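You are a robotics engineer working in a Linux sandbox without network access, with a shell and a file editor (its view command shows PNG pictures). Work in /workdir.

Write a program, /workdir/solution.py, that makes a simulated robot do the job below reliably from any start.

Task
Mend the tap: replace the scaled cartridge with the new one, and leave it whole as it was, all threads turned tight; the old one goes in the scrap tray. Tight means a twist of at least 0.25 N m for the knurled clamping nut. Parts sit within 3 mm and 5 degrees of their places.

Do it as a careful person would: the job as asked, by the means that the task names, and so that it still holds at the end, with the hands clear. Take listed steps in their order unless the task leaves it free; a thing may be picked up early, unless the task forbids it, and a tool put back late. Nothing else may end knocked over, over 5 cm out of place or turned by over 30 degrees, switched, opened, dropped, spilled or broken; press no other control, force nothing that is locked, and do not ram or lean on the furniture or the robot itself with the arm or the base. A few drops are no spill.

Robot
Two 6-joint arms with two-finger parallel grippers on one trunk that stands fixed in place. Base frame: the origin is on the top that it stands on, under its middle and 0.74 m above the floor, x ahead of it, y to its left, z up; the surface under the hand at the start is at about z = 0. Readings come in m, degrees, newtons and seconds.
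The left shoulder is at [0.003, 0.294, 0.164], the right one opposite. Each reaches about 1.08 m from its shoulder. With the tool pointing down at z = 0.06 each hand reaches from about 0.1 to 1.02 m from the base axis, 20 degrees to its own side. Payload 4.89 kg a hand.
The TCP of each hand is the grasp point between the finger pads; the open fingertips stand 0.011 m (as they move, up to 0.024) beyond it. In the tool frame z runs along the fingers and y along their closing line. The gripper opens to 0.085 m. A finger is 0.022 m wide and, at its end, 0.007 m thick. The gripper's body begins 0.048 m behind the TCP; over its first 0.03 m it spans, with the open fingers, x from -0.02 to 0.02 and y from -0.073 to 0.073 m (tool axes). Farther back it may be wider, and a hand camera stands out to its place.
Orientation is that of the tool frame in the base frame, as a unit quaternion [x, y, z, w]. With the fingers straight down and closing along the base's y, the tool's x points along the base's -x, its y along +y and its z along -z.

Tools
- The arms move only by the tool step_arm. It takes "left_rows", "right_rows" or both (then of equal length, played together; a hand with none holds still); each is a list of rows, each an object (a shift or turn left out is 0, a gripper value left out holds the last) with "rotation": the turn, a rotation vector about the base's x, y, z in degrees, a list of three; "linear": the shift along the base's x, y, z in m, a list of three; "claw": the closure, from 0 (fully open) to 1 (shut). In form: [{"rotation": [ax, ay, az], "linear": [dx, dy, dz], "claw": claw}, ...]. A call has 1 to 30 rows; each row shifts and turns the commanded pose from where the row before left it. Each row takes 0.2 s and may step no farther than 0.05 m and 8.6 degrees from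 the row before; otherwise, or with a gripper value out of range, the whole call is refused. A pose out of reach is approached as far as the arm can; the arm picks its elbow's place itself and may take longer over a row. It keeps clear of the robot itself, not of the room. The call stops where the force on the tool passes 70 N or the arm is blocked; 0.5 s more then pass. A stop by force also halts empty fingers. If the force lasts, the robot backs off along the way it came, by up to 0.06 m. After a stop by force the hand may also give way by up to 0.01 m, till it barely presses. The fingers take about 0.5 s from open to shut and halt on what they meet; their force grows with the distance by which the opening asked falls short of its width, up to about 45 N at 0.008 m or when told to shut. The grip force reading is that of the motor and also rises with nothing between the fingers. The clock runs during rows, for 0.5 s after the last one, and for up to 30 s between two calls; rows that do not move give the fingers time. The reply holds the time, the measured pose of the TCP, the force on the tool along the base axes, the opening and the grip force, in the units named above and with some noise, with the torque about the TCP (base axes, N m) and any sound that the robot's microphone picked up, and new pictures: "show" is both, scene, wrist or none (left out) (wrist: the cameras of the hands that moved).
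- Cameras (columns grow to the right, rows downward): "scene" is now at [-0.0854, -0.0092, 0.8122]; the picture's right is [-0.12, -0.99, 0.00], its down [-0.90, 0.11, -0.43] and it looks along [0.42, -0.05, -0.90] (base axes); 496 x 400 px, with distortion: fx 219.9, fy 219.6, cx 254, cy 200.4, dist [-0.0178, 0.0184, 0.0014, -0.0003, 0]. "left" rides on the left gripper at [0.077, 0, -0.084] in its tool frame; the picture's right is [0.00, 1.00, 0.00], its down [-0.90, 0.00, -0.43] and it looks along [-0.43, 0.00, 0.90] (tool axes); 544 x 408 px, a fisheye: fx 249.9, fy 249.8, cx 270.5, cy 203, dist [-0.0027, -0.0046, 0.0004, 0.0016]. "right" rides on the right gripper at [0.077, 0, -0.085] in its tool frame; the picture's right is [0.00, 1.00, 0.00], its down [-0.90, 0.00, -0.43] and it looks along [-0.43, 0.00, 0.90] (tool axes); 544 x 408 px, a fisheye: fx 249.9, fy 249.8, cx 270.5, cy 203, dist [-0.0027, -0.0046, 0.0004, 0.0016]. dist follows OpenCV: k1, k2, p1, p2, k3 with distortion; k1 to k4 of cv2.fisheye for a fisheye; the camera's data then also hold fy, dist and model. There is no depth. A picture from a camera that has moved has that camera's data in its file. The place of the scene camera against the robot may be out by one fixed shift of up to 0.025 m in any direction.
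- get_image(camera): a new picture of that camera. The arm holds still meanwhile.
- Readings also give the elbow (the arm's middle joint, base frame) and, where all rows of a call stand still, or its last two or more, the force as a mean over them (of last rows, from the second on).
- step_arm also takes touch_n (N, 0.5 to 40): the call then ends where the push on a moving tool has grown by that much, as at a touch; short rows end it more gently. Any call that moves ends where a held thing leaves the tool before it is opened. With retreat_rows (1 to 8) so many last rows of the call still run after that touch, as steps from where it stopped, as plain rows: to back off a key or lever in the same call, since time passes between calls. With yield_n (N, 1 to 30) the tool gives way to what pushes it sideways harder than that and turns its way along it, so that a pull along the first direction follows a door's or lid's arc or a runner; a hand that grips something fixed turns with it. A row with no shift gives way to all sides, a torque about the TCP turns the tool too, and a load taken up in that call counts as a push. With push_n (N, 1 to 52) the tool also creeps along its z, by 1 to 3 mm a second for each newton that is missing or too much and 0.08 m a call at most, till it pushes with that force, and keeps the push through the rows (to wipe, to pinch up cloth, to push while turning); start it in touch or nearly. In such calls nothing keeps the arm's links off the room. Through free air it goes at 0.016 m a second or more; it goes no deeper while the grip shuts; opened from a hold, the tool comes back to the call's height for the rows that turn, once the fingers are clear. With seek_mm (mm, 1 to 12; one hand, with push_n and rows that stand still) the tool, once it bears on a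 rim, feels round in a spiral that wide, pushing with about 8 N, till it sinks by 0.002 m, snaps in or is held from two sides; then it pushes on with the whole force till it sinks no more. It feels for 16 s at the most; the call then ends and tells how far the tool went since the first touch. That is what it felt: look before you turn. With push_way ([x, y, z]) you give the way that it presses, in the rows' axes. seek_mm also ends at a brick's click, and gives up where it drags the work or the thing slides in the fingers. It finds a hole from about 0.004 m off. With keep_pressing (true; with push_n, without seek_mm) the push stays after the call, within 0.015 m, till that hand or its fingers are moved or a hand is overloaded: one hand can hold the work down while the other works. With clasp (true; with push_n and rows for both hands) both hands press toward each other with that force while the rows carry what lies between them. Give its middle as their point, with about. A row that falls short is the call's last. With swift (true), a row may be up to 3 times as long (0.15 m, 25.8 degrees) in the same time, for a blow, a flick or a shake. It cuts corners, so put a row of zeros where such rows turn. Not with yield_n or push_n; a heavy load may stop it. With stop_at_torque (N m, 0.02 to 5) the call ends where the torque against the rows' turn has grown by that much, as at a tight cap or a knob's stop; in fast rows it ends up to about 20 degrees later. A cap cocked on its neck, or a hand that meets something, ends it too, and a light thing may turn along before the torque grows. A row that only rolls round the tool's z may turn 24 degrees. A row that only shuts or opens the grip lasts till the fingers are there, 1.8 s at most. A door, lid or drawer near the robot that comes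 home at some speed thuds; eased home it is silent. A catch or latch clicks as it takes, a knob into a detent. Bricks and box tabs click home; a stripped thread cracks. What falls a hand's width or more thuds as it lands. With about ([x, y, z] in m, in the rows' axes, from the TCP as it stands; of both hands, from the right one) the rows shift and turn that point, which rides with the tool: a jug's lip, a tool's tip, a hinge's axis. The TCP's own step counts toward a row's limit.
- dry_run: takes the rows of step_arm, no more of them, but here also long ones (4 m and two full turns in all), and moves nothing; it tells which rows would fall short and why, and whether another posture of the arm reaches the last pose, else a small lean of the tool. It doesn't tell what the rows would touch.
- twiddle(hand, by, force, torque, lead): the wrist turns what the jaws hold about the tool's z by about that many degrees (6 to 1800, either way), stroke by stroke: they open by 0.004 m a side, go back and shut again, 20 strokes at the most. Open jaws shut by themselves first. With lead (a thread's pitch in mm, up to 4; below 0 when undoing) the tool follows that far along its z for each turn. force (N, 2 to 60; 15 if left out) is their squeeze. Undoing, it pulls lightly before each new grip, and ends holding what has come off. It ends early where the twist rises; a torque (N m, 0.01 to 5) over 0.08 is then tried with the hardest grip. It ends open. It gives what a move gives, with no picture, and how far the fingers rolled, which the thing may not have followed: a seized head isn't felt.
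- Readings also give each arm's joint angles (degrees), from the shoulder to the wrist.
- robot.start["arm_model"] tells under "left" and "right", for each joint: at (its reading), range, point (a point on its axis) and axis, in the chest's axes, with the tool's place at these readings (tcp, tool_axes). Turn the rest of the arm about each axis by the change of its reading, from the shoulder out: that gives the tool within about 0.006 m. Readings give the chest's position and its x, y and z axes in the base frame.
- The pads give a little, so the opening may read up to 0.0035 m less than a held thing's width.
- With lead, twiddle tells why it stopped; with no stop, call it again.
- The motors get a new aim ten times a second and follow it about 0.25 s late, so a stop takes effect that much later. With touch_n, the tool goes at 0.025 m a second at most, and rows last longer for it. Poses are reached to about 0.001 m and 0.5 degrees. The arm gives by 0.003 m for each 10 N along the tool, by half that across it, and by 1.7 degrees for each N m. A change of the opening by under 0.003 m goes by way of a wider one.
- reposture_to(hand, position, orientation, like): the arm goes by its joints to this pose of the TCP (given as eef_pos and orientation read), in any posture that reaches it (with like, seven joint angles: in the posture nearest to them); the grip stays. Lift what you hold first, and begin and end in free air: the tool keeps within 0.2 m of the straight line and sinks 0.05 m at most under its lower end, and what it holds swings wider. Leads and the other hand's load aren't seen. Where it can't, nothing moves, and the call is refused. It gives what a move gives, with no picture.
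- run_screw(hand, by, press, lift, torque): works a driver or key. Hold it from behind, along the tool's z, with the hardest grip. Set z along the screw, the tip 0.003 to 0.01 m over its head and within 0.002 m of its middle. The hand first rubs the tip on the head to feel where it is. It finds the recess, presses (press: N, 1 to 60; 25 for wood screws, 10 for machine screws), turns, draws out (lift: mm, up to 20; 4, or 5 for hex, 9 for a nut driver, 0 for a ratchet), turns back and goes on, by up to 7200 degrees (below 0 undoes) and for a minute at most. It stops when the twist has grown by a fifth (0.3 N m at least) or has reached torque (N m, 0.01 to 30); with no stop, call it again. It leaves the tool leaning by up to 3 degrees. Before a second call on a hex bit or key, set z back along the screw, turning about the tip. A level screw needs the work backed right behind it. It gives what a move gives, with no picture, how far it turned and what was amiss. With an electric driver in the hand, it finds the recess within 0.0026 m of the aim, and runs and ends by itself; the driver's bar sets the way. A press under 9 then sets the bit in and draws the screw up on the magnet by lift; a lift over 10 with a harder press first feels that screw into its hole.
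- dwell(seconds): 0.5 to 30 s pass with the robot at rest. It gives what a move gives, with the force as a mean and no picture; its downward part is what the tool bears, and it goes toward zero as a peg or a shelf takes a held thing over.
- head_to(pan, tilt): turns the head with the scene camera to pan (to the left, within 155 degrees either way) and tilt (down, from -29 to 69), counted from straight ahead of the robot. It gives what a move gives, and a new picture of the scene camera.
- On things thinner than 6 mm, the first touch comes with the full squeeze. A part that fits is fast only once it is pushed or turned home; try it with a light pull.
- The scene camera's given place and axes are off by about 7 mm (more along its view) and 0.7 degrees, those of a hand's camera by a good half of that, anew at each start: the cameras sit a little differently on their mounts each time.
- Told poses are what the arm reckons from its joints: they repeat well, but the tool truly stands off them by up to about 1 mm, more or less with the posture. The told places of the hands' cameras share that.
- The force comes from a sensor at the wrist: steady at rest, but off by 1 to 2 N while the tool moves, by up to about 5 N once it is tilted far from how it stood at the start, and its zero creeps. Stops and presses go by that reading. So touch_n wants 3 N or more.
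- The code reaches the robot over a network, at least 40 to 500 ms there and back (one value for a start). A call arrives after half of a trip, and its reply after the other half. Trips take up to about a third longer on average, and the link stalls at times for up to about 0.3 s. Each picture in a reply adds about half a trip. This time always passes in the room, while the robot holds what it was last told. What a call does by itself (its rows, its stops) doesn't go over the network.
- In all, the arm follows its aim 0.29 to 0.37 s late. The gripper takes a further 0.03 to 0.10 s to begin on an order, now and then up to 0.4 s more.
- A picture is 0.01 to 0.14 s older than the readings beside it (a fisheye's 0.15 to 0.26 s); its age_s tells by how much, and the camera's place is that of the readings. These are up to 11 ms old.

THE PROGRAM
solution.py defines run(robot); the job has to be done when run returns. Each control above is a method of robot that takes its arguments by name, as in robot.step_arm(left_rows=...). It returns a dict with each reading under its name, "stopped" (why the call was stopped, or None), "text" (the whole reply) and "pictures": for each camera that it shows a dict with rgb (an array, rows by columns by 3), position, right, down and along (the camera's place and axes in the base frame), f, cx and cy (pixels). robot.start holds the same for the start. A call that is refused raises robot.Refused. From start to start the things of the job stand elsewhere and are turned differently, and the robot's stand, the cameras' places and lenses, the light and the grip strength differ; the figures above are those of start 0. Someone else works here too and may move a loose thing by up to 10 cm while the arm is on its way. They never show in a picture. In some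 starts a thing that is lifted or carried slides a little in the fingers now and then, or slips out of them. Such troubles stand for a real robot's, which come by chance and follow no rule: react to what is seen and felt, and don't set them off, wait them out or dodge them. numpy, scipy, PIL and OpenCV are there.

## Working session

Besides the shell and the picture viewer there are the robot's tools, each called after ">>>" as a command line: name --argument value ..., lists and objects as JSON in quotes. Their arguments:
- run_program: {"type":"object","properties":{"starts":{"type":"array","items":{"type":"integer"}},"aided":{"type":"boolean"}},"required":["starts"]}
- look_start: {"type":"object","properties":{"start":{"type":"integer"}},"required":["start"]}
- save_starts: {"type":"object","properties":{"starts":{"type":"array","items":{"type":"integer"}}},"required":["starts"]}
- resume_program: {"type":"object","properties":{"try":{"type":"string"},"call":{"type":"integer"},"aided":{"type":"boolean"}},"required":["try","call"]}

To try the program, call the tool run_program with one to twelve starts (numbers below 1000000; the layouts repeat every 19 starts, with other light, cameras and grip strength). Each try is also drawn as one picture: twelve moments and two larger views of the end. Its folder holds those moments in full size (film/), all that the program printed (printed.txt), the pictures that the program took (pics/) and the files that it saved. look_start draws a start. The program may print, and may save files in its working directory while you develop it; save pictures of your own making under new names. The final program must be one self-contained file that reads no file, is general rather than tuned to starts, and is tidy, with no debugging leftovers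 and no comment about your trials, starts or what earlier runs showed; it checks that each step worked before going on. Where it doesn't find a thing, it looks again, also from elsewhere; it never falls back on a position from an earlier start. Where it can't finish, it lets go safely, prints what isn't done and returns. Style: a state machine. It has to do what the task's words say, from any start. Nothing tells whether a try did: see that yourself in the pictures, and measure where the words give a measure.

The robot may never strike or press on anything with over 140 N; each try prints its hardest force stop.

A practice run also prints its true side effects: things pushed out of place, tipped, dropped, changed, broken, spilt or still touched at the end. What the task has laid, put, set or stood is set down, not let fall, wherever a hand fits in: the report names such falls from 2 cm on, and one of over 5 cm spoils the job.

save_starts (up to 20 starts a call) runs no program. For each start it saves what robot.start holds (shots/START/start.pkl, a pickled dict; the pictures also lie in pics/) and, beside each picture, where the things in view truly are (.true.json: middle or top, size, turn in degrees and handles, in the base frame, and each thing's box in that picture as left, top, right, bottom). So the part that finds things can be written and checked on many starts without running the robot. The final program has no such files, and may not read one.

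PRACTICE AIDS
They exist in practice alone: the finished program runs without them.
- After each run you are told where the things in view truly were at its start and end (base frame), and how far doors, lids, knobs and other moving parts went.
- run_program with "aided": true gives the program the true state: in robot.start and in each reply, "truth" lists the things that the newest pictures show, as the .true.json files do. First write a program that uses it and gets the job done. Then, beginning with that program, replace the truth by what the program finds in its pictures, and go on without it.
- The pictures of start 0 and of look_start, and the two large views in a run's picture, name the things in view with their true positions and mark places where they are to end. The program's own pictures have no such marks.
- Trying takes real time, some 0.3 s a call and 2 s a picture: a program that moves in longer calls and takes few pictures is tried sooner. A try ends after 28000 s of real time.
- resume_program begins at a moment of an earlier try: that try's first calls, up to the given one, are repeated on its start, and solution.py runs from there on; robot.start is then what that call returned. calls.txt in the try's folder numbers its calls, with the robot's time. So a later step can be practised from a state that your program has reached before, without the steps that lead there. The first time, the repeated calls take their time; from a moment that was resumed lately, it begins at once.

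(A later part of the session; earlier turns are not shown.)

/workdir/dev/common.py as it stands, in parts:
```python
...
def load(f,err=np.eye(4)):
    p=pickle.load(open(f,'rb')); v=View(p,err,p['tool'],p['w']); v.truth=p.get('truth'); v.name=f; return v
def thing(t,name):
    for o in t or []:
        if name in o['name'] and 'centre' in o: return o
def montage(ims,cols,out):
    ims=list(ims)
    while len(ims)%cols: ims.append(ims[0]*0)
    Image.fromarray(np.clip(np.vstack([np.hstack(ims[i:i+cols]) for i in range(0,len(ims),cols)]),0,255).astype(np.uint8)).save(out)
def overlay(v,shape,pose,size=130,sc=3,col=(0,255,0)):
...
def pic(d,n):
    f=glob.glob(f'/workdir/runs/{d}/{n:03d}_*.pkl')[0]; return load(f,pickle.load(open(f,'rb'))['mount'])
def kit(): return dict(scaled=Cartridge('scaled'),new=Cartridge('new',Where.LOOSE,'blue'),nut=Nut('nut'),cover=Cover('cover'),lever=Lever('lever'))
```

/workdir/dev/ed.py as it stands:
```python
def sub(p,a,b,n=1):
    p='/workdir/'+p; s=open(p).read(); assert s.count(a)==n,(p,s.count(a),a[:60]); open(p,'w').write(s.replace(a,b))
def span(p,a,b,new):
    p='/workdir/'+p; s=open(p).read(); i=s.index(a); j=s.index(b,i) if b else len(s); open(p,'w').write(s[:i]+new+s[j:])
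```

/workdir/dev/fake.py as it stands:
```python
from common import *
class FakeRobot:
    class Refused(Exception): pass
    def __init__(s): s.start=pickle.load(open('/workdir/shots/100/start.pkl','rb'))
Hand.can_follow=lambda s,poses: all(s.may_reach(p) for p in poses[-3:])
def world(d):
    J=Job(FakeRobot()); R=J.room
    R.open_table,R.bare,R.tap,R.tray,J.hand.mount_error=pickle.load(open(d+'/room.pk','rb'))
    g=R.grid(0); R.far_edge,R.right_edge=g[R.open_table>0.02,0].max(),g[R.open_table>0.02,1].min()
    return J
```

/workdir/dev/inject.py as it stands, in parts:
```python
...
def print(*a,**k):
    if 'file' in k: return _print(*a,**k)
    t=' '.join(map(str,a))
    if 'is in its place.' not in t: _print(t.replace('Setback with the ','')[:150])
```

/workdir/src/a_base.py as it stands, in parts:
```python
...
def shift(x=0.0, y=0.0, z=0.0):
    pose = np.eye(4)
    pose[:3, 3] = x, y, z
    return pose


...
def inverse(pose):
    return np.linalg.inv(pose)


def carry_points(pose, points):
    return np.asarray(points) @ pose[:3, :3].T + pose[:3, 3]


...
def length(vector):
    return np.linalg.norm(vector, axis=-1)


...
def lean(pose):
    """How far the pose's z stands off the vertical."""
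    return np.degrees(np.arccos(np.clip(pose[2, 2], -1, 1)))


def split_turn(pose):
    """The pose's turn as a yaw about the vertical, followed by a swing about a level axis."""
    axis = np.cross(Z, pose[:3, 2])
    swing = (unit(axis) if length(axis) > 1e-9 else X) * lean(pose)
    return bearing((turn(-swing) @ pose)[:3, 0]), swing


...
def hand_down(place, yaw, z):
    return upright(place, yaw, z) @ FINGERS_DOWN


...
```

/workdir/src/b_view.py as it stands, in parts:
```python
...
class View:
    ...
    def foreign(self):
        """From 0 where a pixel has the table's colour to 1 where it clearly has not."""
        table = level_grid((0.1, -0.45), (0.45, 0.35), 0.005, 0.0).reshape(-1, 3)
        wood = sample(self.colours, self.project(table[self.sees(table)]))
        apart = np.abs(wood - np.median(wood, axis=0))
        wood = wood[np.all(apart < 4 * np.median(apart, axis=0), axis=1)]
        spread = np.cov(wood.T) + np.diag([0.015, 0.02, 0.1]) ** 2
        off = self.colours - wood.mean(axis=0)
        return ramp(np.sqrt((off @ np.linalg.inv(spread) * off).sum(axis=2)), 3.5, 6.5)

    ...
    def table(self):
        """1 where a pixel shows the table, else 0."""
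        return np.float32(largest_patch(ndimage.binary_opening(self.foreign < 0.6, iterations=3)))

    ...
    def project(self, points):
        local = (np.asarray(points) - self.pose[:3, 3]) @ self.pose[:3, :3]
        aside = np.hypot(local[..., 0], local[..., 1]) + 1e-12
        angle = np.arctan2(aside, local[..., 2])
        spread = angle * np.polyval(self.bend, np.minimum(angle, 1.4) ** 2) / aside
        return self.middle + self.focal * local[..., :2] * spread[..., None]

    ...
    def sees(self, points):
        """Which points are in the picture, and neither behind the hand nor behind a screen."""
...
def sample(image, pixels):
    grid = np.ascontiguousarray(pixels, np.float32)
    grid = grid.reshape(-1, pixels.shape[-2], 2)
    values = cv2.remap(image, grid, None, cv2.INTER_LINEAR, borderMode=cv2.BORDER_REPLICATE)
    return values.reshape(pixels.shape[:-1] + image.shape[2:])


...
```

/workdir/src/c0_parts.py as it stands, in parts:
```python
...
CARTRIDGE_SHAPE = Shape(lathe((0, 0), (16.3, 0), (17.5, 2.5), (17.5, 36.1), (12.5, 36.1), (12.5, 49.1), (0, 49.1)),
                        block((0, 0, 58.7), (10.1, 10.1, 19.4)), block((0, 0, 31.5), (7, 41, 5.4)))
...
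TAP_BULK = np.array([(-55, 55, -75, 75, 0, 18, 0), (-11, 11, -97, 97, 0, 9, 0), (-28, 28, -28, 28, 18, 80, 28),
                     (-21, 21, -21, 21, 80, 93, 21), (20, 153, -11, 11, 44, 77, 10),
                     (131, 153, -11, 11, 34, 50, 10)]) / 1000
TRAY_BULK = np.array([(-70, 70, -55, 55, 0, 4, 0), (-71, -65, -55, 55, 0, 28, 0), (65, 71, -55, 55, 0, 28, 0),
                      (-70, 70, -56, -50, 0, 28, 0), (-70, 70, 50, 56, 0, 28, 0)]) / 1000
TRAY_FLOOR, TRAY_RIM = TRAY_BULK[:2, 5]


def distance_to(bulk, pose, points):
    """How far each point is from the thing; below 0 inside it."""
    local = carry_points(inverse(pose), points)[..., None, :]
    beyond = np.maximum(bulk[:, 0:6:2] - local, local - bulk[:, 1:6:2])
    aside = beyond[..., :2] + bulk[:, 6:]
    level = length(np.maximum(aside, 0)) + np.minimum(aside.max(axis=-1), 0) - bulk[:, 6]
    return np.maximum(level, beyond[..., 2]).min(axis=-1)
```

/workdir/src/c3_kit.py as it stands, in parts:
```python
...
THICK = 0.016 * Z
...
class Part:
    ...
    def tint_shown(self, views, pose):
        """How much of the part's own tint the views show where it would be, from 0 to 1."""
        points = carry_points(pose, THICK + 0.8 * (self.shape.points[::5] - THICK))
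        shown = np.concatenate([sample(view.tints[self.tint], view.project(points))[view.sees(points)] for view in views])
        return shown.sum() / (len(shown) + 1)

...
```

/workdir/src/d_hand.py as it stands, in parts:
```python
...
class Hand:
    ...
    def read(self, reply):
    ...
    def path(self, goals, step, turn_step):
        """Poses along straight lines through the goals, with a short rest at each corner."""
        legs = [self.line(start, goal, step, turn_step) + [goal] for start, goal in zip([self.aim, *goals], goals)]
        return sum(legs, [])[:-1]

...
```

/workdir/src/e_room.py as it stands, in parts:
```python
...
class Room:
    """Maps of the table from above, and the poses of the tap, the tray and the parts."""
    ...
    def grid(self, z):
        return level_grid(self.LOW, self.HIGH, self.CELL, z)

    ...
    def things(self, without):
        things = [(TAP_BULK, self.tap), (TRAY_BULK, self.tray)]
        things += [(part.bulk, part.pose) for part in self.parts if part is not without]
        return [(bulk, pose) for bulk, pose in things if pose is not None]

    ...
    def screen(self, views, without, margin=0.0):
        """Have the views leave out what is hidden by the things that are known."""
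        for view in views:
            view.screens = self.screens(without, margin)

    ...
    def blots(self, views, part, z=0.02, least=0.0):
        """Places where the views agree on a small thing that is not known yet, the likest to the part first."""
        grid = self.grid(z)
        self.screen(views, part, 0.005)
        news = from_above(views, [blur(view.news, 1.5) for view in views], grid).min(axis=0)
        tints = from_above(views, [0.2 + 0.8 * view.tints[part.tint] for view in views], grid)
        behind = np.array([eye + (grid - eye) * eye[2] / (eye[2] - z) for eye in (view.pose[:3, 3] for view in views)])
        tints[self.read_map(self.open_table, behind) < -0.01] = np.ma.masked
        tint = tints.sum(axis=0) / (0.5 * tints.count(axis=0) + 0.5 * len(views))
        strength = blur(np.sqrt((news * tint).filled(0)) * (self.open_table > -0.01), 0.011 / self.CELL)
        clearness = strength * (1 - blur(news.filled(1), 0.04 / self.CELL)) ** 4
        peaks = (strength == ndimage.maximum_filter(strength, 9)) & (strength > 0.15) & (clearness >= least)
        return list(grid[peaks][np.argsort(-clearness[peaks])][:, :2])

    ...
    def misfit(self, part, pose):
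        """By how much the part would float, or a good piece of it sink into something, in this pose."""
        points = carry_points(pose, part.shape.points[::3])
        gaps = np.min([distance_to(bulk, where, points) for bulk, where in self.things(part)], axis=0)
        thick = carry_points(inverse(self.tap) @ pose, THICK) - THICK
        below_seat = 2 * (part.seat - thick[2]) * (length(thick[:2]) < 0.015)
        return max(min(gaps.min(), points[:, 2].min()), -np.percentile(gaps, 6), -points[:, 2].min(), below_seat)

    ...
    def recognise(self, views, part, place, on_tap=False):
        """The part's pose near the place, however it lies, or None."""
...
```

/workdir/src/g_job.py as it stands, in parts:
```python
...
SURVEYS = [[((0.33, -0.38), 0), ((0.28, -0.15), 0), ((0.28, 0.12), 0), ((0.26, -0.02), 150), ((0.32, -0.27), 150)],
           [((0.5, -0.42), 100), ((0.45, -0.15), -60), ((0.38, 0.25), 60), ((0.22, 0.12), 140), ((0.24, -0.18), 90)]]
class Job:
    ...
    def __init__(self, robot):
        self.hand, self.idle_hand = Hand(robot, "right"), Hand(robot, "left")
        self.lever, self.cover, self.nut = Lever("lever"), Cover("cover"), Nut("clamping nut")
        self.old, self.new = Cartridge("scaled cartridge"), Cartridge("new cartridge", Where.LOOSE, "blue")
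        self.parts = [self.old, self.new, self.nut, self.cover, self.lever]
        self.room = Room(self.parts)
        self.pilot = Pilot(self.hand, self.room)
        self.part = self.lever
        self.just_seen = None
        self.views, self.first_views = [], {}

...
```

```bash
cd /workdir/dev && cat > /tmp/a.py <<'E'
from common import *
ims=[]
K=kit()
for d,ns in (('023_start105',(55,56,57)),('023_start106',(54,55,56))):
    tap=pickle.load(open(f'/workdir/runs/{d}/room.pk','rb'))[2]
    for n in ns: ims.append(overlay(pic(d,n),CARTRIDGE_SHAPE,tap@shift(z=.058)@shift(z=10),110,2) if 0 else None)
ims=[]
def crop(v,p,size=150,sc=2):
    c=v.project(p); o=np.round(c-size/2); M=np.array([[sc,0,-o[0]*sc],[0,sc,-o[1]*sc]],float)
    return cv2.warpAffine(v.rgb,M,(size*sc,size*sc),flags=cv2.INTER_CUBIC)
for d,ns in (('023_start105',(55,56)),('023_start106',(54,55))):
    tap=pickle.load(open(f'/workdir/runs/{d}/room.pk','rb'))[2]
    for n in ns: ims.append(crop(pic(d,n),tap[:3,3]+.09*Z))
for d in ('023_start100','023_start114'):
    tap=pickle.load(open(f'/workdir/runs/{d}/room.pk','rb'))[2]
    for f in sorted(glob.glob(f'/workdir/runs/{d}/*inspect_new.pkl'))[:2]: ims.append(crop(pic(d,int(os.path.basename(f)[:3])),tap[:3,3]+.09*Z))
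montage(ims,4,'/tmp/m.png')
E
PYTHONPATH=. python3 /tmp/a.py
```

```text
Traceback (most recent call last):
  File "/tmp/a.py", line 1, in <module>
    from common import *
  File "/workdir/dev/common.py", line 2, in <module>
    for _f in sorted(glob.glob('/workdir/src/*.py')): exec(compile(open(_f).read(),_f,'exec'))
                                                      ~~~~^^^^^^^^^^^^^^^^^^^^^^^^^^^^^^^^^^^^
  File "/workdir/src/a_base.py", line 12, in <module>
    import cv2
ModuleNotFoundError: No module named 'cv2'
```

View /tmp/m.png

```text
The path /tmp/m.png does not exist. Please provide a valid path.
```

```bash
cd /workdir/dev && echo $PYTHONPATH && cat >> common.py <<'E'
def crop(v,p,size=150,sc=2):
    c=v.project(np.asarray(p,float)); o=np.round(c-size/2); M=np.array([[sc,0,-o[0]*sc],[0,sc,-o[1]*sc]],float)
    return cv2.warpAffine(v.rgb,M,(int(size*sc),int(size*sc)),flags=cv2.INTER_CUBIC)
def nums(d,pat): return [int(os.path.basename(f)[:3]) for f in sorted(glob.glob(f'/workdir/runs/{d}/[0-9]*{pat}.pkl'))]
E
cp /tmp/a.py tmp_a.py && python3 tmp_a.py
```

```text
(no output)
```

View /tmp/m.png

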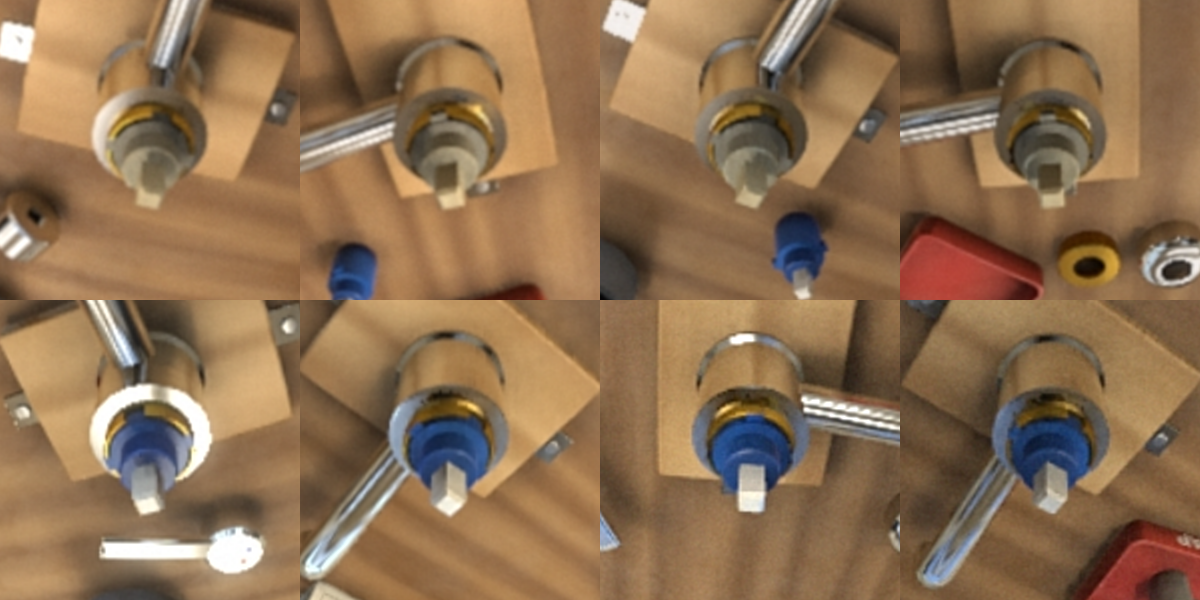

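```bash
cd /workdir && python3 - <<'E'
exec(open('dev/ed.py').read())
sub('src/e_room.py','''        thick = carry_points(inverse(self.tap) @ pose, THICK) - THICK
''','''        gaps[(length(points[:, :2] - self.tap[:2, 3]) < BORE) & (gaps < 0) & isinstance(part, Cartridge)] = 0
        thick = carry_points(inverse(self.tap) @ pose, THICK) - THICK
''')
sub('src/c0_parts.py','''TRAY_FLOOR, TRAY_RIM = TRAY_BULK[:2, 5]
''','''TRAY_FLOOR, TRAY_RIM = TRAY_BULK[:2, 5]
BORE = 0.02
''')
E
cd dev && cat > t25.py <<'E'
# on-tap recognition of the cartridges: seated (104-107) and absent (102,109)
import common,re
from common import *
_f=fits; RES=[]
def fits(*a,**k):
    r=_f(*a,**k); RES.append(r); return r
common.fits=fits
C=[(104,'scaled',(51,59,67),1),(105,'scaled',(55,63,71),1),(106,'scaled',(54,62,70),1),(107,'scaled',(49,57,65),1),(107,'new',(84,92,100),0),(102,'new',(69,80,88),0),(102,'scaled',(69,80,88),0),(109,'scaled',(45,74,88),0),(109,'new',(45,74),0)]
C+=[(s,'new',nums(f'023_start{s}','inspect_new')[:1],1) for s in (100,101,103,108,110,114)]
for s,n,ps,want in C[int(sys.argv[1])::2]:
    d=f'023_start{s}'
    for p in ps:
        K=kit(); R=Room(list(K.values())); R.open_table,R.bare,R.tap,R.tray,_=pickle.load(open(f'/workdir/runs/{d}/room.pk','rb'))
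        vs=[pic(d,p+i) for i in range(3)]; RES.clear(); P=R.recognise(vs,K[n],R.tap[:2,3],True)
        sc,Q=RES[0][0]
        print(s,n,p,'want',want,None if P is None else f'{(P[:3,3]-R.tap[:3,3])*1000} y{split_turn(P)[0]:.0f} l{lean(P):.0f}',f'| level {sc:.2f} z{Q[2,3]*1000:.0f} mis {R.misfit(K[n],Q)*1000:.1f} tint {K[n].tint_shown(vs,Q):.2f}',flush=True)
E
(python3 t25.py 0 > /tmp/o0 & python3 t25.py 1 > /tmp/o1; wait); cat /tmp/o0 /tmp/o1
```

```text
104 scaled 51 want 1 [ 0.288 -0.488 57.646] y91 l0 | level 0.39 z58 mis 0.7 tint 0.99
104 scaled 59 want 1 [ 0.457 -0.139 57.544] y-180 l0 | level 0.38 z58 mis 0.9 tint 0.98
104 scaled 67 want 1 [ 0.229 -0.349 57.634] y90 l0 | level 0.36 z58 mis 0.7 tint 0.99
106 scaled 54 want 1 [ 0.046 -0.155 57.737] y-179 l0 | level 0.40 z58 mis 0.5 tint 0.99
106 scaled 62 want 1 [-0.264 -0.338 57.269] y90 l0 | level 0.36 z57 mis 1.5 tint 0.97
106 scaled 70 want 1 [-0.369 -0.297 57.299] y2 l0 | level 0.37 z57 mis 1.4 tint 0.99
107 new 84 want 0 None | level 0.34 z58 mis 0.7 tint 0.00
107 new 92 want 0 None | level 0.32 z58 mis 0.6 tint 0.00
107 new 100 want 0 None | level 0.32 z58 mis 0.6 tint 0.00
102 scaled 69 want 0 None | level 0.16 z46 mis 24.5 tint 0.61
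102 scaled 80 want 0 None | level 0.08 z42 mis 32.2 tint 0.65
102 scaled 88 want 0 [-2.084  1.015 94.085] y-37 l170 | level 0.17 z44 mis 28.6 tint 0.76
109 new 45 want 0 None | level 0.16 z44 mis 28.7 tint 0.00
109 new 74 want 0 None | level 0.15 z43 mis 29.6 tint 0.00
101 new 66 want 1 [ 0.236  0.4   57.802] y91 l0 | level 0.42 z58 mis 0.4 tint 0.76
108 new 97 want 1 [-0.154  0.488 57.865] y92 l0 | level 0.43 z58 mis 0.3 tint 0.75
114 new 71 want 1 [ 0.318 -0.331 57.738] y90 l0 | level 0.43 z58 mis 0.5 tint 0.75
105 scaled 55 want 1 [ 0.214 -0.35  57.438] y-176 l0 | level 0.36 z57 mis 1.1 tint 0.99
105 scaled 63 want 1 [ 0.119 -0.03  57.221] y-178 l0 | level 0.36 z57 mis 1.6 tint 0.96
105 scaled 71 want 1 [ 0.086 -0.313 57.164] y180 l0 | level 0.36 z57 mis 1.7 tint 0.97
107 scaled 49 want 1 [-0.113  0.092 57.528] y3 l0 | level 0.36 z58 mis 0.9 tint 0.99
107 scaled 57 want 1 [ 0.233  0.31  57.764] y1 l0 | level 0.31 z58 mis 0.5 tint 0.99
107 scaled 65 want 1 [-0.003  0.082 57.493] y93 l0 | level 0.32 z57 mis 1.0 tint 1.00
102 new 69 want 0 None | level 0.16 z46 mis 24.5 tint 0.00
102 new 80 want 0 None | level 0.08 z42 mis 32.2 tint 0.01
102 new 88 want 0 None | level 0.17 z44 mis 28.6 tint 0.01
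109 scaled 45 want 0 None | level 0.16 z44 mis 28.7 tint 0.70
109 scaled 74 want 0 None | level 0.15 z43 mis 29.6 tint 0.77
109 scaled 88 want 0 None | level 0.11 z44 mis 27.9 tint 0.56
100 new 77 want 1 [ 0.27   0.233 57.689] y1 l0 | level 0.41 z58 mis 0.6 tint 0.74
103 new 93 want 1 [-0.058  0.357 57.963] y89 l0 | level 0.41 z58 mis 0.1 tint 0.67
110 new 76 want 1 [ 0.336 -0.257 57.893] y91 l0 | level 0.43 z58 mis 0.2 tint 0.77
```

```bash
cd /workdir && python3 - <<'E'
exec(open('dev/ed.py').read())
sub('src/e_room.py','''        gaps = np.min([distance_to(bulk, where, points) for bulk, where in self.things(part)], axis=0)
        gaps[(length(points[:, :2] - self.tap[:2, 3]) < BORE) & (gaps < 0) & isinstance(part, Cartridge)] = 0
''','''        tap, *others = (distance_to(bulk, where, points) for bulk, where in self.things(part))
        gaps = np.min([np.maximum(tap, -distance_to(TAP_BORE, self.tap, points)), *others], axis=0)
''')
sub('src/c0_parts.py','''BORE = 0.02
''','')
sub('src/c0_parts.py','''TRAY_BULK = np.array([(-70''','''TAP_BORE = np.array([(-19, 19, -19, 19, 58, 100, 19)]) / 1000
TRAY_BULK = np.array([(-70''')
E
cd dev; (python3 t25.py 0 > /tmp/o0 & python3 t25.py 1 > /tmp/o1; wait); cat /tmp/o0 /tmp/o1 | awk '($5==1 && $6=="None")||($5==0 && $6!="None")'; cat /tmp/o0 /tmp/o1 | wc -l; cd ..; for s in 102 107 109; do echo == $s; ls runs/023_start$s | grep pkl | tr '\n' ' ' | sed 's/.pkl//g' | cut -c1-120; tac runs/023_start$s/log.txt | awk '/INJECTED/{exit}1' | tac | grep "blots\|recognise" | cut -c1-110; done; sed -n '/INJECTED/,$p' runs/023_start109/log.txt | grep "blots\|recognise" | cut -c1-100 | head -12
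```

```text
32
== 102
001_find_tap_lever 002_find_tap_lever 003_find_tap_lever 004_find_tap_lever 005_find_tap_lever 006_find_tap_lever 007_fi
    blots []
    blots [(385, 175)]
    recognise pics[69, 70, 71] None ['0.22 [ 283.9 -102.1   91.4] y42.5 l151.2', '0.17 [ 291.4 -120.1   39.2] 
    recognise pics[72, 73, 74] None ['0.13 [378.  191.3  68.5] y-16.2 l163.3', '0.12 [387.5 185.4  41.6] y-94.
    blots []
    blots [(285, 505), (220, 505), (390, 505), (420, 505), (485, 510)]
    recognise pics[80, 81, 82] None ['0.14 [287.4 -99.4  93. ] y179.6 l151.6', '0.21 [ 287.7 -101.3   93.1] y1
    blots []
    blots [(385, 175)]
    recognise pics[88, 89, 90] None ['0.29 [281.3 -99.7  93.2] y20.6 l152.7', '0.12 [294.5 -99.5  90.4] y118.4
    recognise pics[91, 92, 93] None ['0.11 [358.1 164.4   7.5] y81.7 l40.4', '0.11 [388.9 172.6  61.5] y-5.4 l
    blots [(405, 490), (505, 490), (370, 490), (490, 80), (535, 265)]
    recognise pics[94, 95, 96] [380.9 215.7   4. ] y60.1 l0.0 ['0.11 [388.9 172.6  61.5] y-5.4 l135.4', '0.44 
== 107
001_find_tap_lever 002_find_tap_lever 003_find_tap_lever 004_find_tap_lever 005_find_tap_lever 006_find_tap_lever 007_fi
    blots []
    blots []
    recognise pics[84, 85, 86] None ['0.21 [284.9 -47.3  98.6] y-69.6 l152.2', '0.26 [283.8 -52.4 100.8] y42.0
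    blots []
    blots [(440, 550), (555, 550), (380, 550), (670, 550), (280, 550)]
    recognise pics[92, 93, 94] None ['0.31 [285.3 -48.9  57.8] y-178.4 l0.5', '0.19 [288.2 -43.2 100.8] y-140.
    blots []
    blots []
    recognise pics[100, 101, 102] None ['0.23 [284.2 -45.8 101.1] y-79.3 l158.8', '0.22 [282.2 -52.  101.2] y9
== 109
001_find_tap_lever 002_find_tap_lever 003_find_tap_lever 004_find_tap_lever 005_find_tap_lever 006_find_tap_lever 007_fi
    blots []
    blots [(355, 160), (320, 145)]
    recognise pics[74, 75, 76] None ['0.19 [284.8   2.   93.6] y-75.0 l145.5', '0.19 [290.    0.8  86.5] y6.6 
    recognise pics[77, 78, 79] None ['0.09 [345.3 155.   38.1] y-161.7 l119.6', '0.10 [352.1 120.8  13.6] y94.
    recognise pics[80, 81, 82] None ['0.13 [321.2 154.5  66.1] y-162.8 l132.2', '0.14 [290.9 126.4  25.3] y76.
    blots []
    blots [(755, -344), (760, -19), (530, 80), (770, -429), (690, 85)]
    recognise pics[88, 89, 90] None ['0.24 [288.8  -9.1  85.8] y-133.3 l167.6', '0.25 [288.7  -2.1  94.4] y135
    part.pose = room.recognise(views, part, place, on_tap) if views else None
  File "solution.py", line 1020, in recognise
    blots [(320, -189)]
    blots [(320, -189)]
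    recognise pics[35, 36, 37] [ 321.2 -189.1    0. ] y-23.4 l0.0 ['0.53 [285.3  -0.5  82. ] y173.5 
    blots []
    blots [(290, 195)]
    recognise pics[45, 46, 47] None ['0.22 [284.6   1.6  93.8] y-15.7 l152.4', '0.19 [282.9  -1.1  9
    recognise pics[48, 49, 50] [280.5 163.3  21.3] y55.8 l89.8 ['0.41 [280.5 163.3  21.3] y55.8 l89.
    blots [(490, -279), (300, -94), (735, -549), (745, -114), (165, -384)]
    recognise pics[54, 55, 56] [ 489.9 -279.6    0. ] y168.4 l0.0 ['0.35 [ 490.1 -279.7   -0.4] y-10
    blots [(535, 80), (505, 175), (450, 460), (65, 25), (160, 420)]
    recognise pics[61, 62, 63] [320.1 180.5   4. ] y75.3 l0.0 ['0.42 [319.9 180.4  44.2] y-105.1 l0.
    blots [(140, 145), (145, 450), (495, 75), (55, -14), (305, 230)]
```

```bash
cd /workdir/dev && cat > t26.py <<'E'
# rank of the true place among the blots in all surveys after a drop
import common
from common import *
def station(v):
    for k,S in enumerate(SURVEYS):
        for i,st in enumerate(S):
            if np.allclose(hand_down(*st,0.34),v,atol=.02): return k,i
def surveys(d):
    first={}; cur=[]
    for f in sorted(glob.glob(f'/workdir/runs/{d}/[0-9]*.pkl')):
        p=pickle.load(open(f,'rb')); st=station(p['tool'])
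        if st and 'find_tap' in f: first[st]=f
        elif st: cur.append((st,f,p))
        if not st or st[1]==4:
            if len(cur)>2: yield first,cur
            cur=[]
NAMES=dict(scaled='scaled cartridge',new='new cartridge',nut='clamping nut',cover='cover',lever='lever')
def cases(pat):
  for d in sorted(os.path.basename(x) for x in glob.glob('/workdir/runs/'+pat)):
    for first,cur in surveys(d):
        n=cur[0][1].split('_')[-1][:-4].replace('clamping','nut'); p=cur[0][2]
        if 'parts' not in p: continue
        K=kit(); R=Room(list(K.values())); R.open_table,R.bare,R.tap,R.tray,M=pickle.load(open(f'/workdir/runs/{d}/room.pk','rb'))
        R.tray=p['tray']
        for k in K: K[k].pose=p['parts'][NAMES[k]]
        vs=[]
        for st,f,_ in cur:
            v=load(f,M); v.earlier=load(first[st],M) if st in first else None; vs.append(v)
        o=[thing(v.truth,n) for v in vs if thing(v.truth,n)]
        if not o: continue
        yield d,int(os.path.basename(cur[0][1])[:3]),cur[0][0][0],n,K[n],R,vs,o[0]
if __name__=='__main__':
  for d,num,k,n,part,R,vs,o in cases(sys.argv[1]):
    c=np.array(o['centre'])
    if c[2]>0.08: continue
    def rank(b): return next((i for i,q in enumerate(b) if length(q[:2]-c[:2])<(0.06 if n=='lever' else 0.035)),None),len(b)
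    print(d,num,'set',k,n,c,'rel tap',(c[:2]-R.tap[:2,3]).round(3),'tilt',o['tilt'],'clear',rank(R.blots(vs,part,least=.2)),'all',rank(R.blots(vs,part)),flush=True)
E
python3 t26.py '023_*'
```

```text
023_start100 40 set 0 nut [ 0.355 -0.315  0.009] rel tap [ 0.12  -0.215] tilt 0 clear (0, 1) all (0, 1)
023_start100 60 set 0 new [0.396 0.022 0.018] rel tap [0.161 0.122] tilt 90 clear (0, 1) all (0, 2)
023_start101 46 set 0 new [ 0.207 -0.104  0.021] rel tap [-0.078 -0.004] tilt 83 clear (None, 0) all (0, 2)
023_start101 74 set 0 nut [ 0.32  -0.215  0.009] rel tap [ 0.035 -0.115] tilt 0 clear (None, 0) all (0, 2)
023_start101 96 set 0 cover [0.343 0.037 0.014] rel tap [0.058 0.137] tilt 0 clear (0, 1) all (0, 3)
023_start102 18 set 0 lever [ 0.177 -0.036  0.02 ] rel tap [-0.108  0.064] tilt 0 clear (0, 1) all (0, 1)
023_start102 44 set 0 nut [0.425 0.    0.009] rel tap [0.14 0.1 ] tilt 0 clear (0, 1) all (0, 1)
023_start102 64 set 0 new [ 0.269 -0.037  0.053] rel tap [-0.016  0.063] tilt 0 clear (None, 0) all (None, 2)
023_start102 75 set 1 new [ 0.269 -0.037  0.053] rel tap [-0.016  0.063] tilt 0 clear (None, 0) all (8, 22)
023_start102 83 set 0 new [ 0.269 -0.037  0.053] rel tap [-0.016  0.063] tilt 0 clear (None, 0) all (None, 1)
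023_start103 40 set 0 nut [ 0.369 -0.337  0.009] rel tap [ 0.084 -0.237] tilt 180 clear (0, 1) all (0, 1)
023_start103 60 set 0 new [ 0.195 -0.067  0.035] rel tap [-0.09   0.033] tilt 0 clear (None, 0) all (0, 2)
023_start103 73 set 0 new [ 0.211 -0.023  0.018] rel tap [-0.074  0.077] tilt 90 clear (None, 0) all (0, 2)
023_start104 76 set 0 new [0.238 0.012 0.018] rel tap [-0.047  0.113] tilt 90 clear (None, 0) all (0, 1)
023_start105 18 set 0 lever [ 0.168 -0.007  0.018] rel tap [-0.116  0.093] tilt 90 clear (0, 2) all (0, 2)
023_start105 79 set 0 new [ 0.4   -0.039  0.018] rel tap [0.116 0.061] tilt 90 clear (None, 0) all (0, 1)
023_start105 92 set 0 new [ 0.442 -0.429  0.035] rel tap [ 0.158 -0.329] tilt 0 clear (0, 1) all (0, 1)
023_start106 26 set 0 cover [0.15  0.111 0.014] rel tap [-0.085  0.161] tilt 0 clear (0, 1) all (0, 2)
023_start106 36 set 0 nut [0.217 0.11  0.009] rel tap [-0.018  0.16 ] tilt 0 clear (None, 0) all (0, 1)
023_start107 18 set 0 lever [0.168 0.007 0.02 ] rel tap [-0.117  0.057] tilt 0 clear (0, 1) all (0, 1)
023_start107 28 set 0 cover [0.424 0.044 0.014] rel tap [0.139 0.094] tilt 0 clear (0, 1) all (0, 2)
023_start107 79 set 0 new [ 0.299 -0.106  0.053] rel tap [ 0.014 -0.056] tilt 0 clear (None, 0) all (None, 0)
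023_start107 87 set 1 new [ 0.299 -0.106  0.053] rel tap [ 0.014 -0.056] tilt 0 clear (None, 0) all (None, 18)
023_start107 95 set 0 new [ 0.299 -0.106  0.053] rel tap [ 0.014 -0.056] tilt 0 clear (None, 0) all (None, 0)
023_start108 18 set 0 lever [ 0.167 -0.21   0.014] rel tap [-0.118 -0.11 ] tilt 174 clear (0, 1) all (0, 1)
023_start108 44 set 0 nut [ 0.311 -0.271  0.009] rel tap [ 0.026 -0.171] tilt 180 clear (0, 1) all (0, 2)
023_start108 54 set 0 scaled [0.227 0.006 0.035] rel tap [-0.058  0.106] tilt 0 clear (None, 0) all (1, 2)
023_start108 135 set 0 lever [ 0.269 -0.255  0.014] rel tap [-0.016 -0.155] tilt 174 clear (None, 0) all (0, 2)
023_start108 154 set 0 lever [ 0.523 -0.109  0.02 ] rel tap [ 0.238 -0.009] tilt 0 clear (0, 1) all (0, 3)
023_start108 224 set 0 lever [ 0.404 -0.414  0.014] rel tap [ 0.119 -0.314] tilt 174 clear (0, 1) all (0, 2)
023_start108 246 set 0 lever [ 0.578 -0.403  0.014] rel tap [ 0.293 -0.303] tilt 174 clear (0, 1) all (0, 2)
023_start108 281 set 0 lever [ 0.591 -0.401  0.014] rel tap [ 0.306 -0.301] tilt 174 clear (0, 1) all (0, 2)
023_start108 304 set 0 lever [0.415 0.079 0.018] rel tap [0.13  0.179] tilt 90 clear (0, 2) all (0, 5)
023_start109 30 set 0 nut [ 0.321 -0.188  0.009] rel tap [ 0.036 -0.187] tilt 0 clear (0, 1) all (0, 1)
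023_start109 40 set 0 scaled [0.285 0.198 0.021] rel tap [-0.     0.199] tilt 90 clear (None, 0) all (0, 1)
023_start109 69 set 0 new [0.244 0.043 0.053] rel tap [-0.041  0.044] tilt 0 clear (None, 0) all (None, 2)
023_start109 83 set 1 new [0.244 0.043 0.053] rel tap [-0.041  0.044] tilt 0 clear (None, 0) all (None, 23)
023_start110 56 set 0 new [ 0.136 -0.054  0.021] rel tap [-0.149  0.045] tilt 84 clear (None, 0) all (0, 3)
023_start110 93 set 0 cover [ 0.022 -0.067  0.029] rel tap [-0.263  0.032] tilt 90 clear (None, 0) all (0, 3)
023_start110 107 set 1 cover [ 0.022 -0.067  0.029] rel tap [-0.263  0.032] tilt 90 clear (None, 0) all (11, 46)
023_start110 115 set 0 cover [ 0.022 -0.067  0.029] rel tap [-0.263  0.032] tilt 90 clear (None, 0) all (0, 3)
023_start110 152 set 0 lever [ 0.404 -0.272  0.02 ] rel tap [ 0.119 -0.173] tilt 0 clear (0, 1) all (0, 3)
023_start114 18 set 0 lever [ 0.169 -0.178  0.02 ] rel tap [-0.117 -0.078] tilt 0 clear (0, 1) all (0, 1)
023_start114 34 set 0 nut [0.229 0.078 0.009] rel tap [-0.057  0.178] tilt 0 clear (0, 1) all (0, 1)
023_start114 54 set 0 new [ 0.146 -0.027  0.018] rel tap [-0.14   0.073] tilt 90 clear (0, 1) all (0, 2)
```

```bash
cd /workdir && python3 - <<'E'
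exec(open('dev/ed.py').read())
sub('src/e_room.py','''        grid = self.grid(z)
        self.screen(views, part, 0.005)
''','''        grid = self.grid(z)
        if self.tap is not None:
            grid[distance_to(TAP_BULK[:1], self.tap, self.grid(0)) < 0.008] += BOARD_TOP * Z
        self.screen(views, part, 0.005)
''')
sub('src/c0_parts.py','''TRAY_FLOOR, TRAY_RIM = TRAY_BULK[:2, 5]
''','''BOARD_TOP, (TRAY_FLOOR, TRAY_RIM) = TAP_BULK[0, 5], TRAY_BULK[:2, 5]
''')
sub('src/b_view.py','''        wood = sample(self.colours, self.project(table[self.sees(table)]))
''','''        table = table[self.sees(table)]
        if len(table) < 100:
            return np.ones(self.rgb.shape[:2], np.float32)
        wood = sample(self.colours, self.project(table))
''')
E
cd dev; (python3 t26.py '023_*[02468]' > /tmp/o0 & python3 t26.py '023_*[13579]' > /tmp/o1; wait); cat /tmp/o0 /tmp/o1 | grep -v "all (0, [0-9])" ; grep -h 0.053 /tmp/o0 /tmp/o1
```

```text
023_start102 75 set 1 new [ 0.269 -0.037  0.053] rel tap [-0.016  0.063] tilt 0 clear (None, 0) all (0, 22)
023_start110 107 set 1 cover [ 0.022 -0.067  0.029] rel tap [-0.263  0.032] tilt 90 clear (None, 0) all (12, 46)
023_start107 87 set 1 new [ 0.299 -0.106  0.053] rel tap [ 0.014 -0.056] tilt 0 clear (None, 0) all (0, 19)
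023_start109 83 set 1 new [0.244 0.043 0.053] rel tap [-0.041  0.044] tilt 0 clear (None, 0) all (0, 24)
023_start102 64 set 0 new [ 0.269 -0.037  0.053] rel tap [-0.016  0.063] tilt 0 clear (None, 0) all (0, 3)
023_start102 75 set 1 new [ 0.269 -0.037  0.053] rel tap [-0.016  0.063] tilt 0 clear (None, 0) all (0, 22)
023_start102 83 set 0 new [ 0.269 -0.037  0.053] rel tap [-0.016  0.063] tilt 0 clear (None, 0) all (0, 2)
023_start107 79 set 0 new [ 0.299 -0.106  0.053] rel tap [ 0.014 -0.056] tilt 0 clear (None, 0) all (0, 1)
023_start107 87 set 1 new [ 0.299 -0.106  0.053] rel tap [ 0.014 -0.056] tilt 0 clear (None, 0) all (0, 19)
023_start107 95 set 0 new [ 0.299 -0.106  0.053] rel tap [ 0.014 -0.056] tilt 0 clear (None, 0) all (0, 1)
023_start109 69 set 0 new [0.244 0.043 0.053] rel tap [-0.041  0.044] tilt 0 clear (None, 0) all (0, 3)
023_start109 83 set 1 new [0.244 0.043 0.053] rel tap [-0.041  0.044] tilt 0 clear (None, 0) all (0, 24)
```

```bash
cd /workdir && cat dev/t24.py; awk '/^[A-Z]/{f=/lever/} f' runs/023_start108/log.txt | grep "take_up\|carry\|check_hold\|!!\|recognise" | sed -E "s/ f\[[^]]*\] mz[^ ]*//; s/\['[^']*', '([0-9.-]+)[^']*'\]/\1/; s/ +/ /g; s/\.[0-9]?([] ])/\1/g" | cut -c1-130 | head -90
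```

```text
from fake import *
J=world('/workdir/runs/023_start108'); P=J.pilot; L=J.lever; R=J.room
for q in (J.cover,J.nut,J.new): q.pose=J.seat(q)
L.pose=L.resting(turn(Z*-120)@turn(Y*6)@turn(X*180),(.447,-.297)); L.where=Where.LOOSE
print(L.pose, carry_points(L.pose,L.handle))
J.hand.aim=hand_down((.3,-.1),0,.25)
for g in L.grips:
    tool=L.pose@g.tool; r=P.rests(L,g.tool,g.width)
    if r and r[0][0]<14 and slant(tool)<80: print(g.point*1000,g.width,round(g.cost,2),round(slant(g.tool)),round(slant(tool)),round(hand_lowest(tool,g.width,g.opening)*1000,1),round(r[0][0],1),J.hand.may_reach(tool))
 take_up [37 0 31 ] pt[37 0 28] w20+16 rel0
 !! Dropped('injected') t90 p[239 -84 165] r4 s0 w25 heard: thud
 recognise pics[23, 24, 25] [ 149 -176 28] y102 l173 0.43 true ([0.167, -0.21, 0.014], 28.0, 174)
 recognise pics[130, 131, 132] [ 149 -176 28] y109 l173 0.42 true ([0.167, -0.21, 0.014], 28.0, 174)
 take_up [ 0 0 -1] pt[ 0 0 12] w46+16 rel180
 !! Dropped('the part left the fingers') t930 p[ 336 -260 57] r-73 s2 w37 stopped in row 11
 recognise pics[140, 141, 142] None 0.26 true ([0.269, -0.255, 0.014], 18.0, 174)
 recognise pics[143, 144, 145] [ 257 -218 29 ] y113 l173 0.45 true ([0.269, -0.255, 0.014], 18.0, 174)
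 take_up [-39 0 -5] pt[39 0 24] w20+16 rel180
 carry [ 449 -296 48] y60 l174 t1030 p[ 429 -330 53] r71 s6 w20 
 check_hold True pic148 [-39 0 -5] 0.54 true [-3 0 14] tilt 173
 recognise pics[149, 150, 151] [ 447 -297 29 ] y37 l173 0.45 true ([0.428, -0.33, 0.014], -30.0, 174)
 take_up [39 0 -4] pt[39 0 24] w20+16 rel180
 !! Dropped('the part left the fingers') t1083 p[434 -62 149] r-97 s4 w10 stopped in row 18
 recognise pics[159, 160, 161] [ 504 -141 0 ] y59 l0 0.48 true ([0.523, -0.109, 0.02], -30.0, 0)
 take_up [37 0 29 ] pt[37 0 28] w20+16 rel0
 check_hold True pic164 [37 0 29 ] 0.17 true [-52 0 46] tilt 140
 !! Setback('it does not snap on') t1156 p[322 -99 125] r-32 s0 w20 
 carry [ 140 -100 0] y105 l0 t1164 p[130 -65 44] r48 s0 w20 
 check_hold True pic165 [37 0 29 ] 0.10 true [-58 1 14] tilt 174
 recognise pics[169, 170] None 0.24 true ([0.115, -0.009, 0.014], 15.0, 174)
 recognise pics[171, 172, 173] [106 28 29] y92 l172 0.40 true ([0.115, -0.009, 0.014], 15.0, 174)
 take_up [65 0 7] pt[60 0 27] w20+16 rel165
 carry [ 434 -306 48] y60 l174 t1259 p[ 402 -361 47] r-90 s21 w20 
 check_hold True pic176 [65 0 7] 0.43 true [24 -1 17] tilt 173
 recognise pics[177, 178, 179] [ 434 -307 29] y122 l172 0.45 true ([0.415, -0.341, 0.014], -30.0, 174)
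 take_up [-59 0 -8] pt[60 0 27] w20+16 rel180
 carry [390 228 48] y90 l174 t1317 p[390 168 48 ] r42 s6 w20 
 check_hold True pic182 [-59 0 -8] 0.36 true [-23 0 11] tilt 172
 recognise pics[183, 184, 185] [392 226 29] y74 l173 0.44 true ([0.39, 0.188, 0.014], -2.0, 174)
 take_up [60 0 -8] pt[60 0 27] w20+16 rel180
 carry [ 599 -361 48] y60 l174 t1376 p[ 570 -411 49 ] r-103 s6 w20 
 check_hold True pic188 [60 -0 -3] 0.39 true [24 -1 12] tilt 175
 recognise pics[189, 190, 191] [ 599 -359 29] y114 l170 0.48 true ([0.581, -0.393, 0.014], -30.0, 174)
 take_up [-60 0 -7] pt[60 0 27] w20+16 rel180
 carry [ 433 -305 48] y30 l174 t1428 p[ 382 -335 49] r42 s6 w20 
 check_hold True pic194 [-60 0 -7] 0.42 true [-23 0 13] tilt 170
 recognise pics[195, 196, 197] [ 436 -308 28] y19 l173 0.44 true ([0.402, -0.326, 0.014], -63.0, 174)
 take_up [59 0 -9 ] pt[60 0 27] w20+16 rel180
 carry [ 433 -500 48] y30 l174 t1481 p[ 382 -530 49] r-104 s6 w20 
 check_hold True pic200 [59 0 -9 ] 0.43 true [24 -0 9] tilt 173
 recognise pics[201, 202, 203] [ 434 -499 29] y65 l170 0.47 true ([0.401, -0.519, 0.014], -60.0, 174)
 take_up [-60 0 -7] pt[60 0 27] w20+16 rel180
 carry [ 433 -305 48] y30 l174 t1533 p[ 382 -334 49] r42 s6 w20 
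 check_hold True pic206 [-60 0 -7] 0.44 true [-24 0 13] tilt 171
 recognise pics[207, 208, 209] [ 432 -299 28] y27 l173 0.43 true ([0.399, -0.318, 0.014], -60.0, 174)
 take_up [60 0 -8] pt[60 0 27] w20+16 rel180
 carry [ 594 -361 48] y60 l174 t1585 p[ 564 -412 48] r-103 s6 w20 
 check_hold True pic212 [60 0 -7] 0.35 true [25 -0 10] tilt 173
 recognise pics[213, 214, 215] [ 593 -360 29] y112 l170 0.49 true ([0.574, -0.394, 0.014], -30.0, 174)
 take_up [-59 0 -8] pt[60 0 27] w20+16 rel180
 carry [ 423 -315 48] y30 l174 t1637 p[ 372 -344 48] r44 s6 w20 
 check_hold True pic218 [-59 0 -8] 0.44 true [-23 0 12] tilt 170
 recognise pics[219, 220, 221] [ 425 -317 28] y28 l172 0.44 true ([0.391, -0.335, 0.014], -61.0, 174)
 take_up [60 0 -8] pt[60 0 27] w20+16 rel180
 !! Dropped('the part left the fingers') t1688 p[ 420 -524 48] r-95 s5 w9 stopped in row 8 
 recognise pics[229, 230, 231] [ 433 -391 28] y21 l174 0.48 true ([0.404, -0.414, 0.014], -52.0, 174)
 take_up [38 0 -5] pt[39 0 24] w20+16 rel180
 carry [ 599 -361 48] y75 l174 t1757 p[ 590 -398 54] r-90 s6 w20 
 check_hold True pic234 [38 0 -5] 0.46 true [ 2 -0 12] tilt 174
 recognise pics[235, 236, 237] [ 600 -361 29] y46 l171 0.47 true ([0.589, -0.399, 0.014], -15.0, 174)
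 take_up [-60 0 -6] pt[60 0 27] w20+16 rel180
 carry [ 433 -306 48] y45 l174 t1808 p[ 391 -348 49] r61 s6 w20 
 check_hold True pic240 [-60 0 -6] 0.46 true [-24 0 13] tilt 171
 recognise pics[241, 242, 243] [ 436 -303 29 ] y22 l173 0.47 true ([0.409, -0.33, 0.014], -45.0, 174)
 take_up [40 0 -5 ] pt[39 0 24] w20+16 rel180
 carry [ 589 -361 48] y75 l174 t1858 p[ 579 -399 54] r-89 s6 w19 
 !! Dropped('the part left the fingers') t1860 p[ 580 -399 55] r-89 s6 w10 stopped in row 1 
 recognise pics[251, 252, 253] [ 589 -366 29] y21 l171 0.47 true ([0.578, -0.403, 0.014], -15.0, 174)
 take_up [39 0 -5 ] pt[39 0 24] w20+16 rel180
 carry [ 419 -531 48] y60 l174 t1930 p[ 400 -563 54] r-72 s6 w20 
 check_hold True pic256 [39 0 -5 ] 0.46 true [ 2 -0 15] tilt 172
 recognise pics[257, 258, 259] [ 414 -530 28] y65 l173 0.47 true ([0.397, -0.564, 0.014], -28.0, 174)
 take_up [-38 0 -5] pt[39 0 24] w20+16 rel180
 carry [ 434 -306 48] y60 l174 t1977 p[ 414 -338 54] r73 s6 w20 
 check_hold True pic262 [-38 0 -5] 0.51 true [-3 1 13] tilt 173
 recognise pics[263, 264, 265] [ 433 -307 29] y53 l173 0.41 true ([0.414, -0.34, 0.014], -30.0, 174)
 take_up [39 0 -5] pt[39 0 24] w20+16 rel180
 carry [ 590 -361 48] y90 l174 t2026 p[ 591 -400 53] r-75 s6 w20 
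 check_hold True pic268 [39 0 -5] 0.48 true [ 4 -0 13] tilt 173
 recognise pics[269, 270, 271] [ 591 -361 29] y39 l171 0.47 true ([0.59, -0.4, 0.014], 0.0, 174)
 take_up [-60 0 -7] pt[60 0 27] w20+16 rel180
 carry [ 429 -311 48] y60 l174 t2072 p[ 399 -362 48] r78 s6 w20 
 check_hold True pic274 [-60 0 -7] 0.39 true [-24 1 12] tilt 172
 recognise pics[275, 276, 277] [ 427 -311 29] y53 l173 0.44 true ([0.409, -0.345, 0.014], -29.0, 174)
 take_up [39 0 -5] pt[39 0 24] w20+16 rel180
 carry [ 590 -361 48] y90 l174 t2123 p[ 590 -400 54] r-75 s6 w20 
 check_hold True pic280 [39 0 -5] 0.45 true [ 3 0 13] tilt 173
 !! Dropped('the part left the fingers') t2126 p[ 590 -400 49] r-75 s6 w10 stopped in row 3 
 recognise pics[286, 287, 288] [ 590 -362 29 ] y77 l172 0.48 true ([0.591, -0.401, 0.014], 1.0, 174)
```

```bash
cd /workdir && grep -n -A16 "pics\[159" runs/023_start108/log.txt | cut -c1-220; cd dev; cat > tmp_a.py <<'E'
from common import *
d='023_start108'
for n in (1,2,3,155,156,159,160,161,162,163,164,166,167,168,177,178):
    v=pic(d,n)
    print(n,os.path.basename(v.name),[(o['name'][:8],o['centre'],o['yaw'],o['tilt']) for o in v.truth if ('leaf' in o['name'] or 'lever' in o['name']) and 'centre' in o])
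print([o for o in pic(d,2).truth if 'leaf' in o['name']])
montage([pic(d,n).rgb for n in (159,160,162,163)],2,'/tmp/m.png')
E
python3 tmp_a.py
```

```text
344:    recognise pics[159, 160, 161] [ 504.9 -141.8    0. ] y59.0 l0.0 ['0.51 [ 447.9 -297.7   29. ] y37.9 l173.7', '0.48 [ 504.9 -141.8    0. ] y59.0 l0.0'] true ([0.523, -0.109, 0.02], -30.0, 0)
345-PICK lever t1120.1 p[515.5 -91.3 114.6] r-125 s0 f[-0.7 -0.8  0.2] mz-0.01 w85.2  cpu141
346-    feel False t1131.7 p[ 524.3 -110.1   29.3] r40 s0 f[-0.3 -2.   0.2] mz0.0 w35.2 
347-    close_on True t1134.1 p[ 524.2 -110.    29.3] r40 s0 f[-0.4 -1.9  0.9] mz0.0 w19.6 
348-    take_up [37.3  0.  29. ] pt[37.  0. 28.] w20+16 rel0
349-    note_hold pic163 0.46 [-0.4  0.4  0.6] true [0.7 1.  9.3] tilt 0
350-    seen pic163 ['0.52 [ 505.  -141.7    0. ] y59.1 l0.0']
351-LIFT lever t1135.1 p[ 524.2 -110.    29.3] r40 s0 f[-0.5 -1.6  0.7] mz-0.01 w19.6  cpu142
352-    feel False t1136.7 p[ 524.2 -110.2   39.7] r40 s0 f[-0.7 -1.4 -1.5] mz0.0 w19.6 
353-FIT lever t1138.0 p[ 524.3 -110.1   54.8] r40 s1 f[-1.3 -1.3 -1. ] mz0.01 w19.6  cpu142
354-    settle None t1145.9 p[322.4 -99.8 169.2] r-32 s0 f[-1.  -1.4 -0.7] mz-0.03 w20.0 
355-    check_hold True pic164 [37.3  0.  29. ] ['0.09 [284.6 -99.6 123.2] y-0.0 l0.8', '0.17 [ 290.5 -100.   114.1] y-0.0 l27.4'] true [-52.5   0.6  46.3] tilt 140
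356-    feel False t1150.3 p[322.5 -99.9 131.6] r-32 s1 f[ 1.4 -0.2  1.5] mz0.01 w20.0 
357-    lower None proud -8.2 at [  0.1   0.4 102.3] y-0.0 l0.2
358-PRESS_HOME lever t1150.3 p[322.5 -99.9 131.6] r-32 s1 f[ 1.4 -0.2  1.5] mz0.01 w20.0  cpu142
359-    bear None t1151.8 p[322.4 -99.7 126.3] r-32 s0 f[-1.1 -1.3  1.6] mz0.02 w20.0 
360-    bear None t1153.2 p[322.5 -99.7 126.3] r-32 s0 f[-1.  -1.   1.5] mz0.02 w20.0 
1 001_find_tap_lever.pkl [('spare ta', [0.322, -0.1, 0.13], -90.0, 0)]
2 002_find_tap_lever.pkl [('spare ta', [0.322, -0.1, 0.13], -90.0, 0)]
3 003_find_tap_lever.pkl [('spare ta', [0.322, -0.1, 0.13], -90.0, 0)]
155 155_find_lever.pkl [('spare ta', [0.523, -0.109, 0.02], -30.0, 0)]
156 156_find_lever.pkl [('spare ta', [0.523, -0.109, 0.02], -30.0, 0)]
159 159_find_lever.pkl [('spare ta', [0.523, -0.109, 0.02], -30.0, 0), ('tap leaf', [0.658, 0.017, 0.133], -86.0, 0)]
160 160_find_lever.pkl [('spare ta', [0.523, -0.109, 0.02], -30.0, 0), ('tap leaf', [0.658, 0.017, 0.133], -86.0, 0)]
161 161_find_lever.pkl [('spare ta', [0.523, -0.109, 0.02], -30.0, 0), ('tap leaf', [0.658, 0.017, 0.133], -86.0, 0)]
162 162_pick_lever.pkl [('spare ta', [0.523, -0.109, 0.02], -30.0, 0), ('tap leaf', [0.658, 0.017, 0.133], -86.0, 0)]
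163 163_pick_lever.pkl [('spare ta', [0.523, -0.11, 0.02], -31.0, 0), ('tap leaf', [0.658, 0.017, 0.133], -86.0, 0)]
164 164_fit_lever.pkl [('spare ta', [0.375, -0.099, 0.123], -90.0, 140), ('tap leaf', [0.658, 0.017, 0.133], -86.0, 0)]
166 166_find_lever.pkl [('spare ta', [0.115, -0.009, 0.014], 15.0, 174)]
167 167_find_lever.pkl [('spare ta', [0.115, -0.009, 0.014], 15.0, 174)]
168 168_find_lever.pkl [('spare ta', [0.115, -0.009, 0.014], 15.0, 174)]
177 177_find_lever.pkl [('spare ta', [0.415, -0.341, 0.014], -30.0, 174), ('tap leaf', [0.658, 0.017, 0.133], -86.0, 0)]
178 178_find_lever.pkl [('spare ta', [0.415, -0.341, 0.014], -30.0, 174), ('tap leaf', [0.658, 0.017, 0.133], -86.0, 0)]
[]
```

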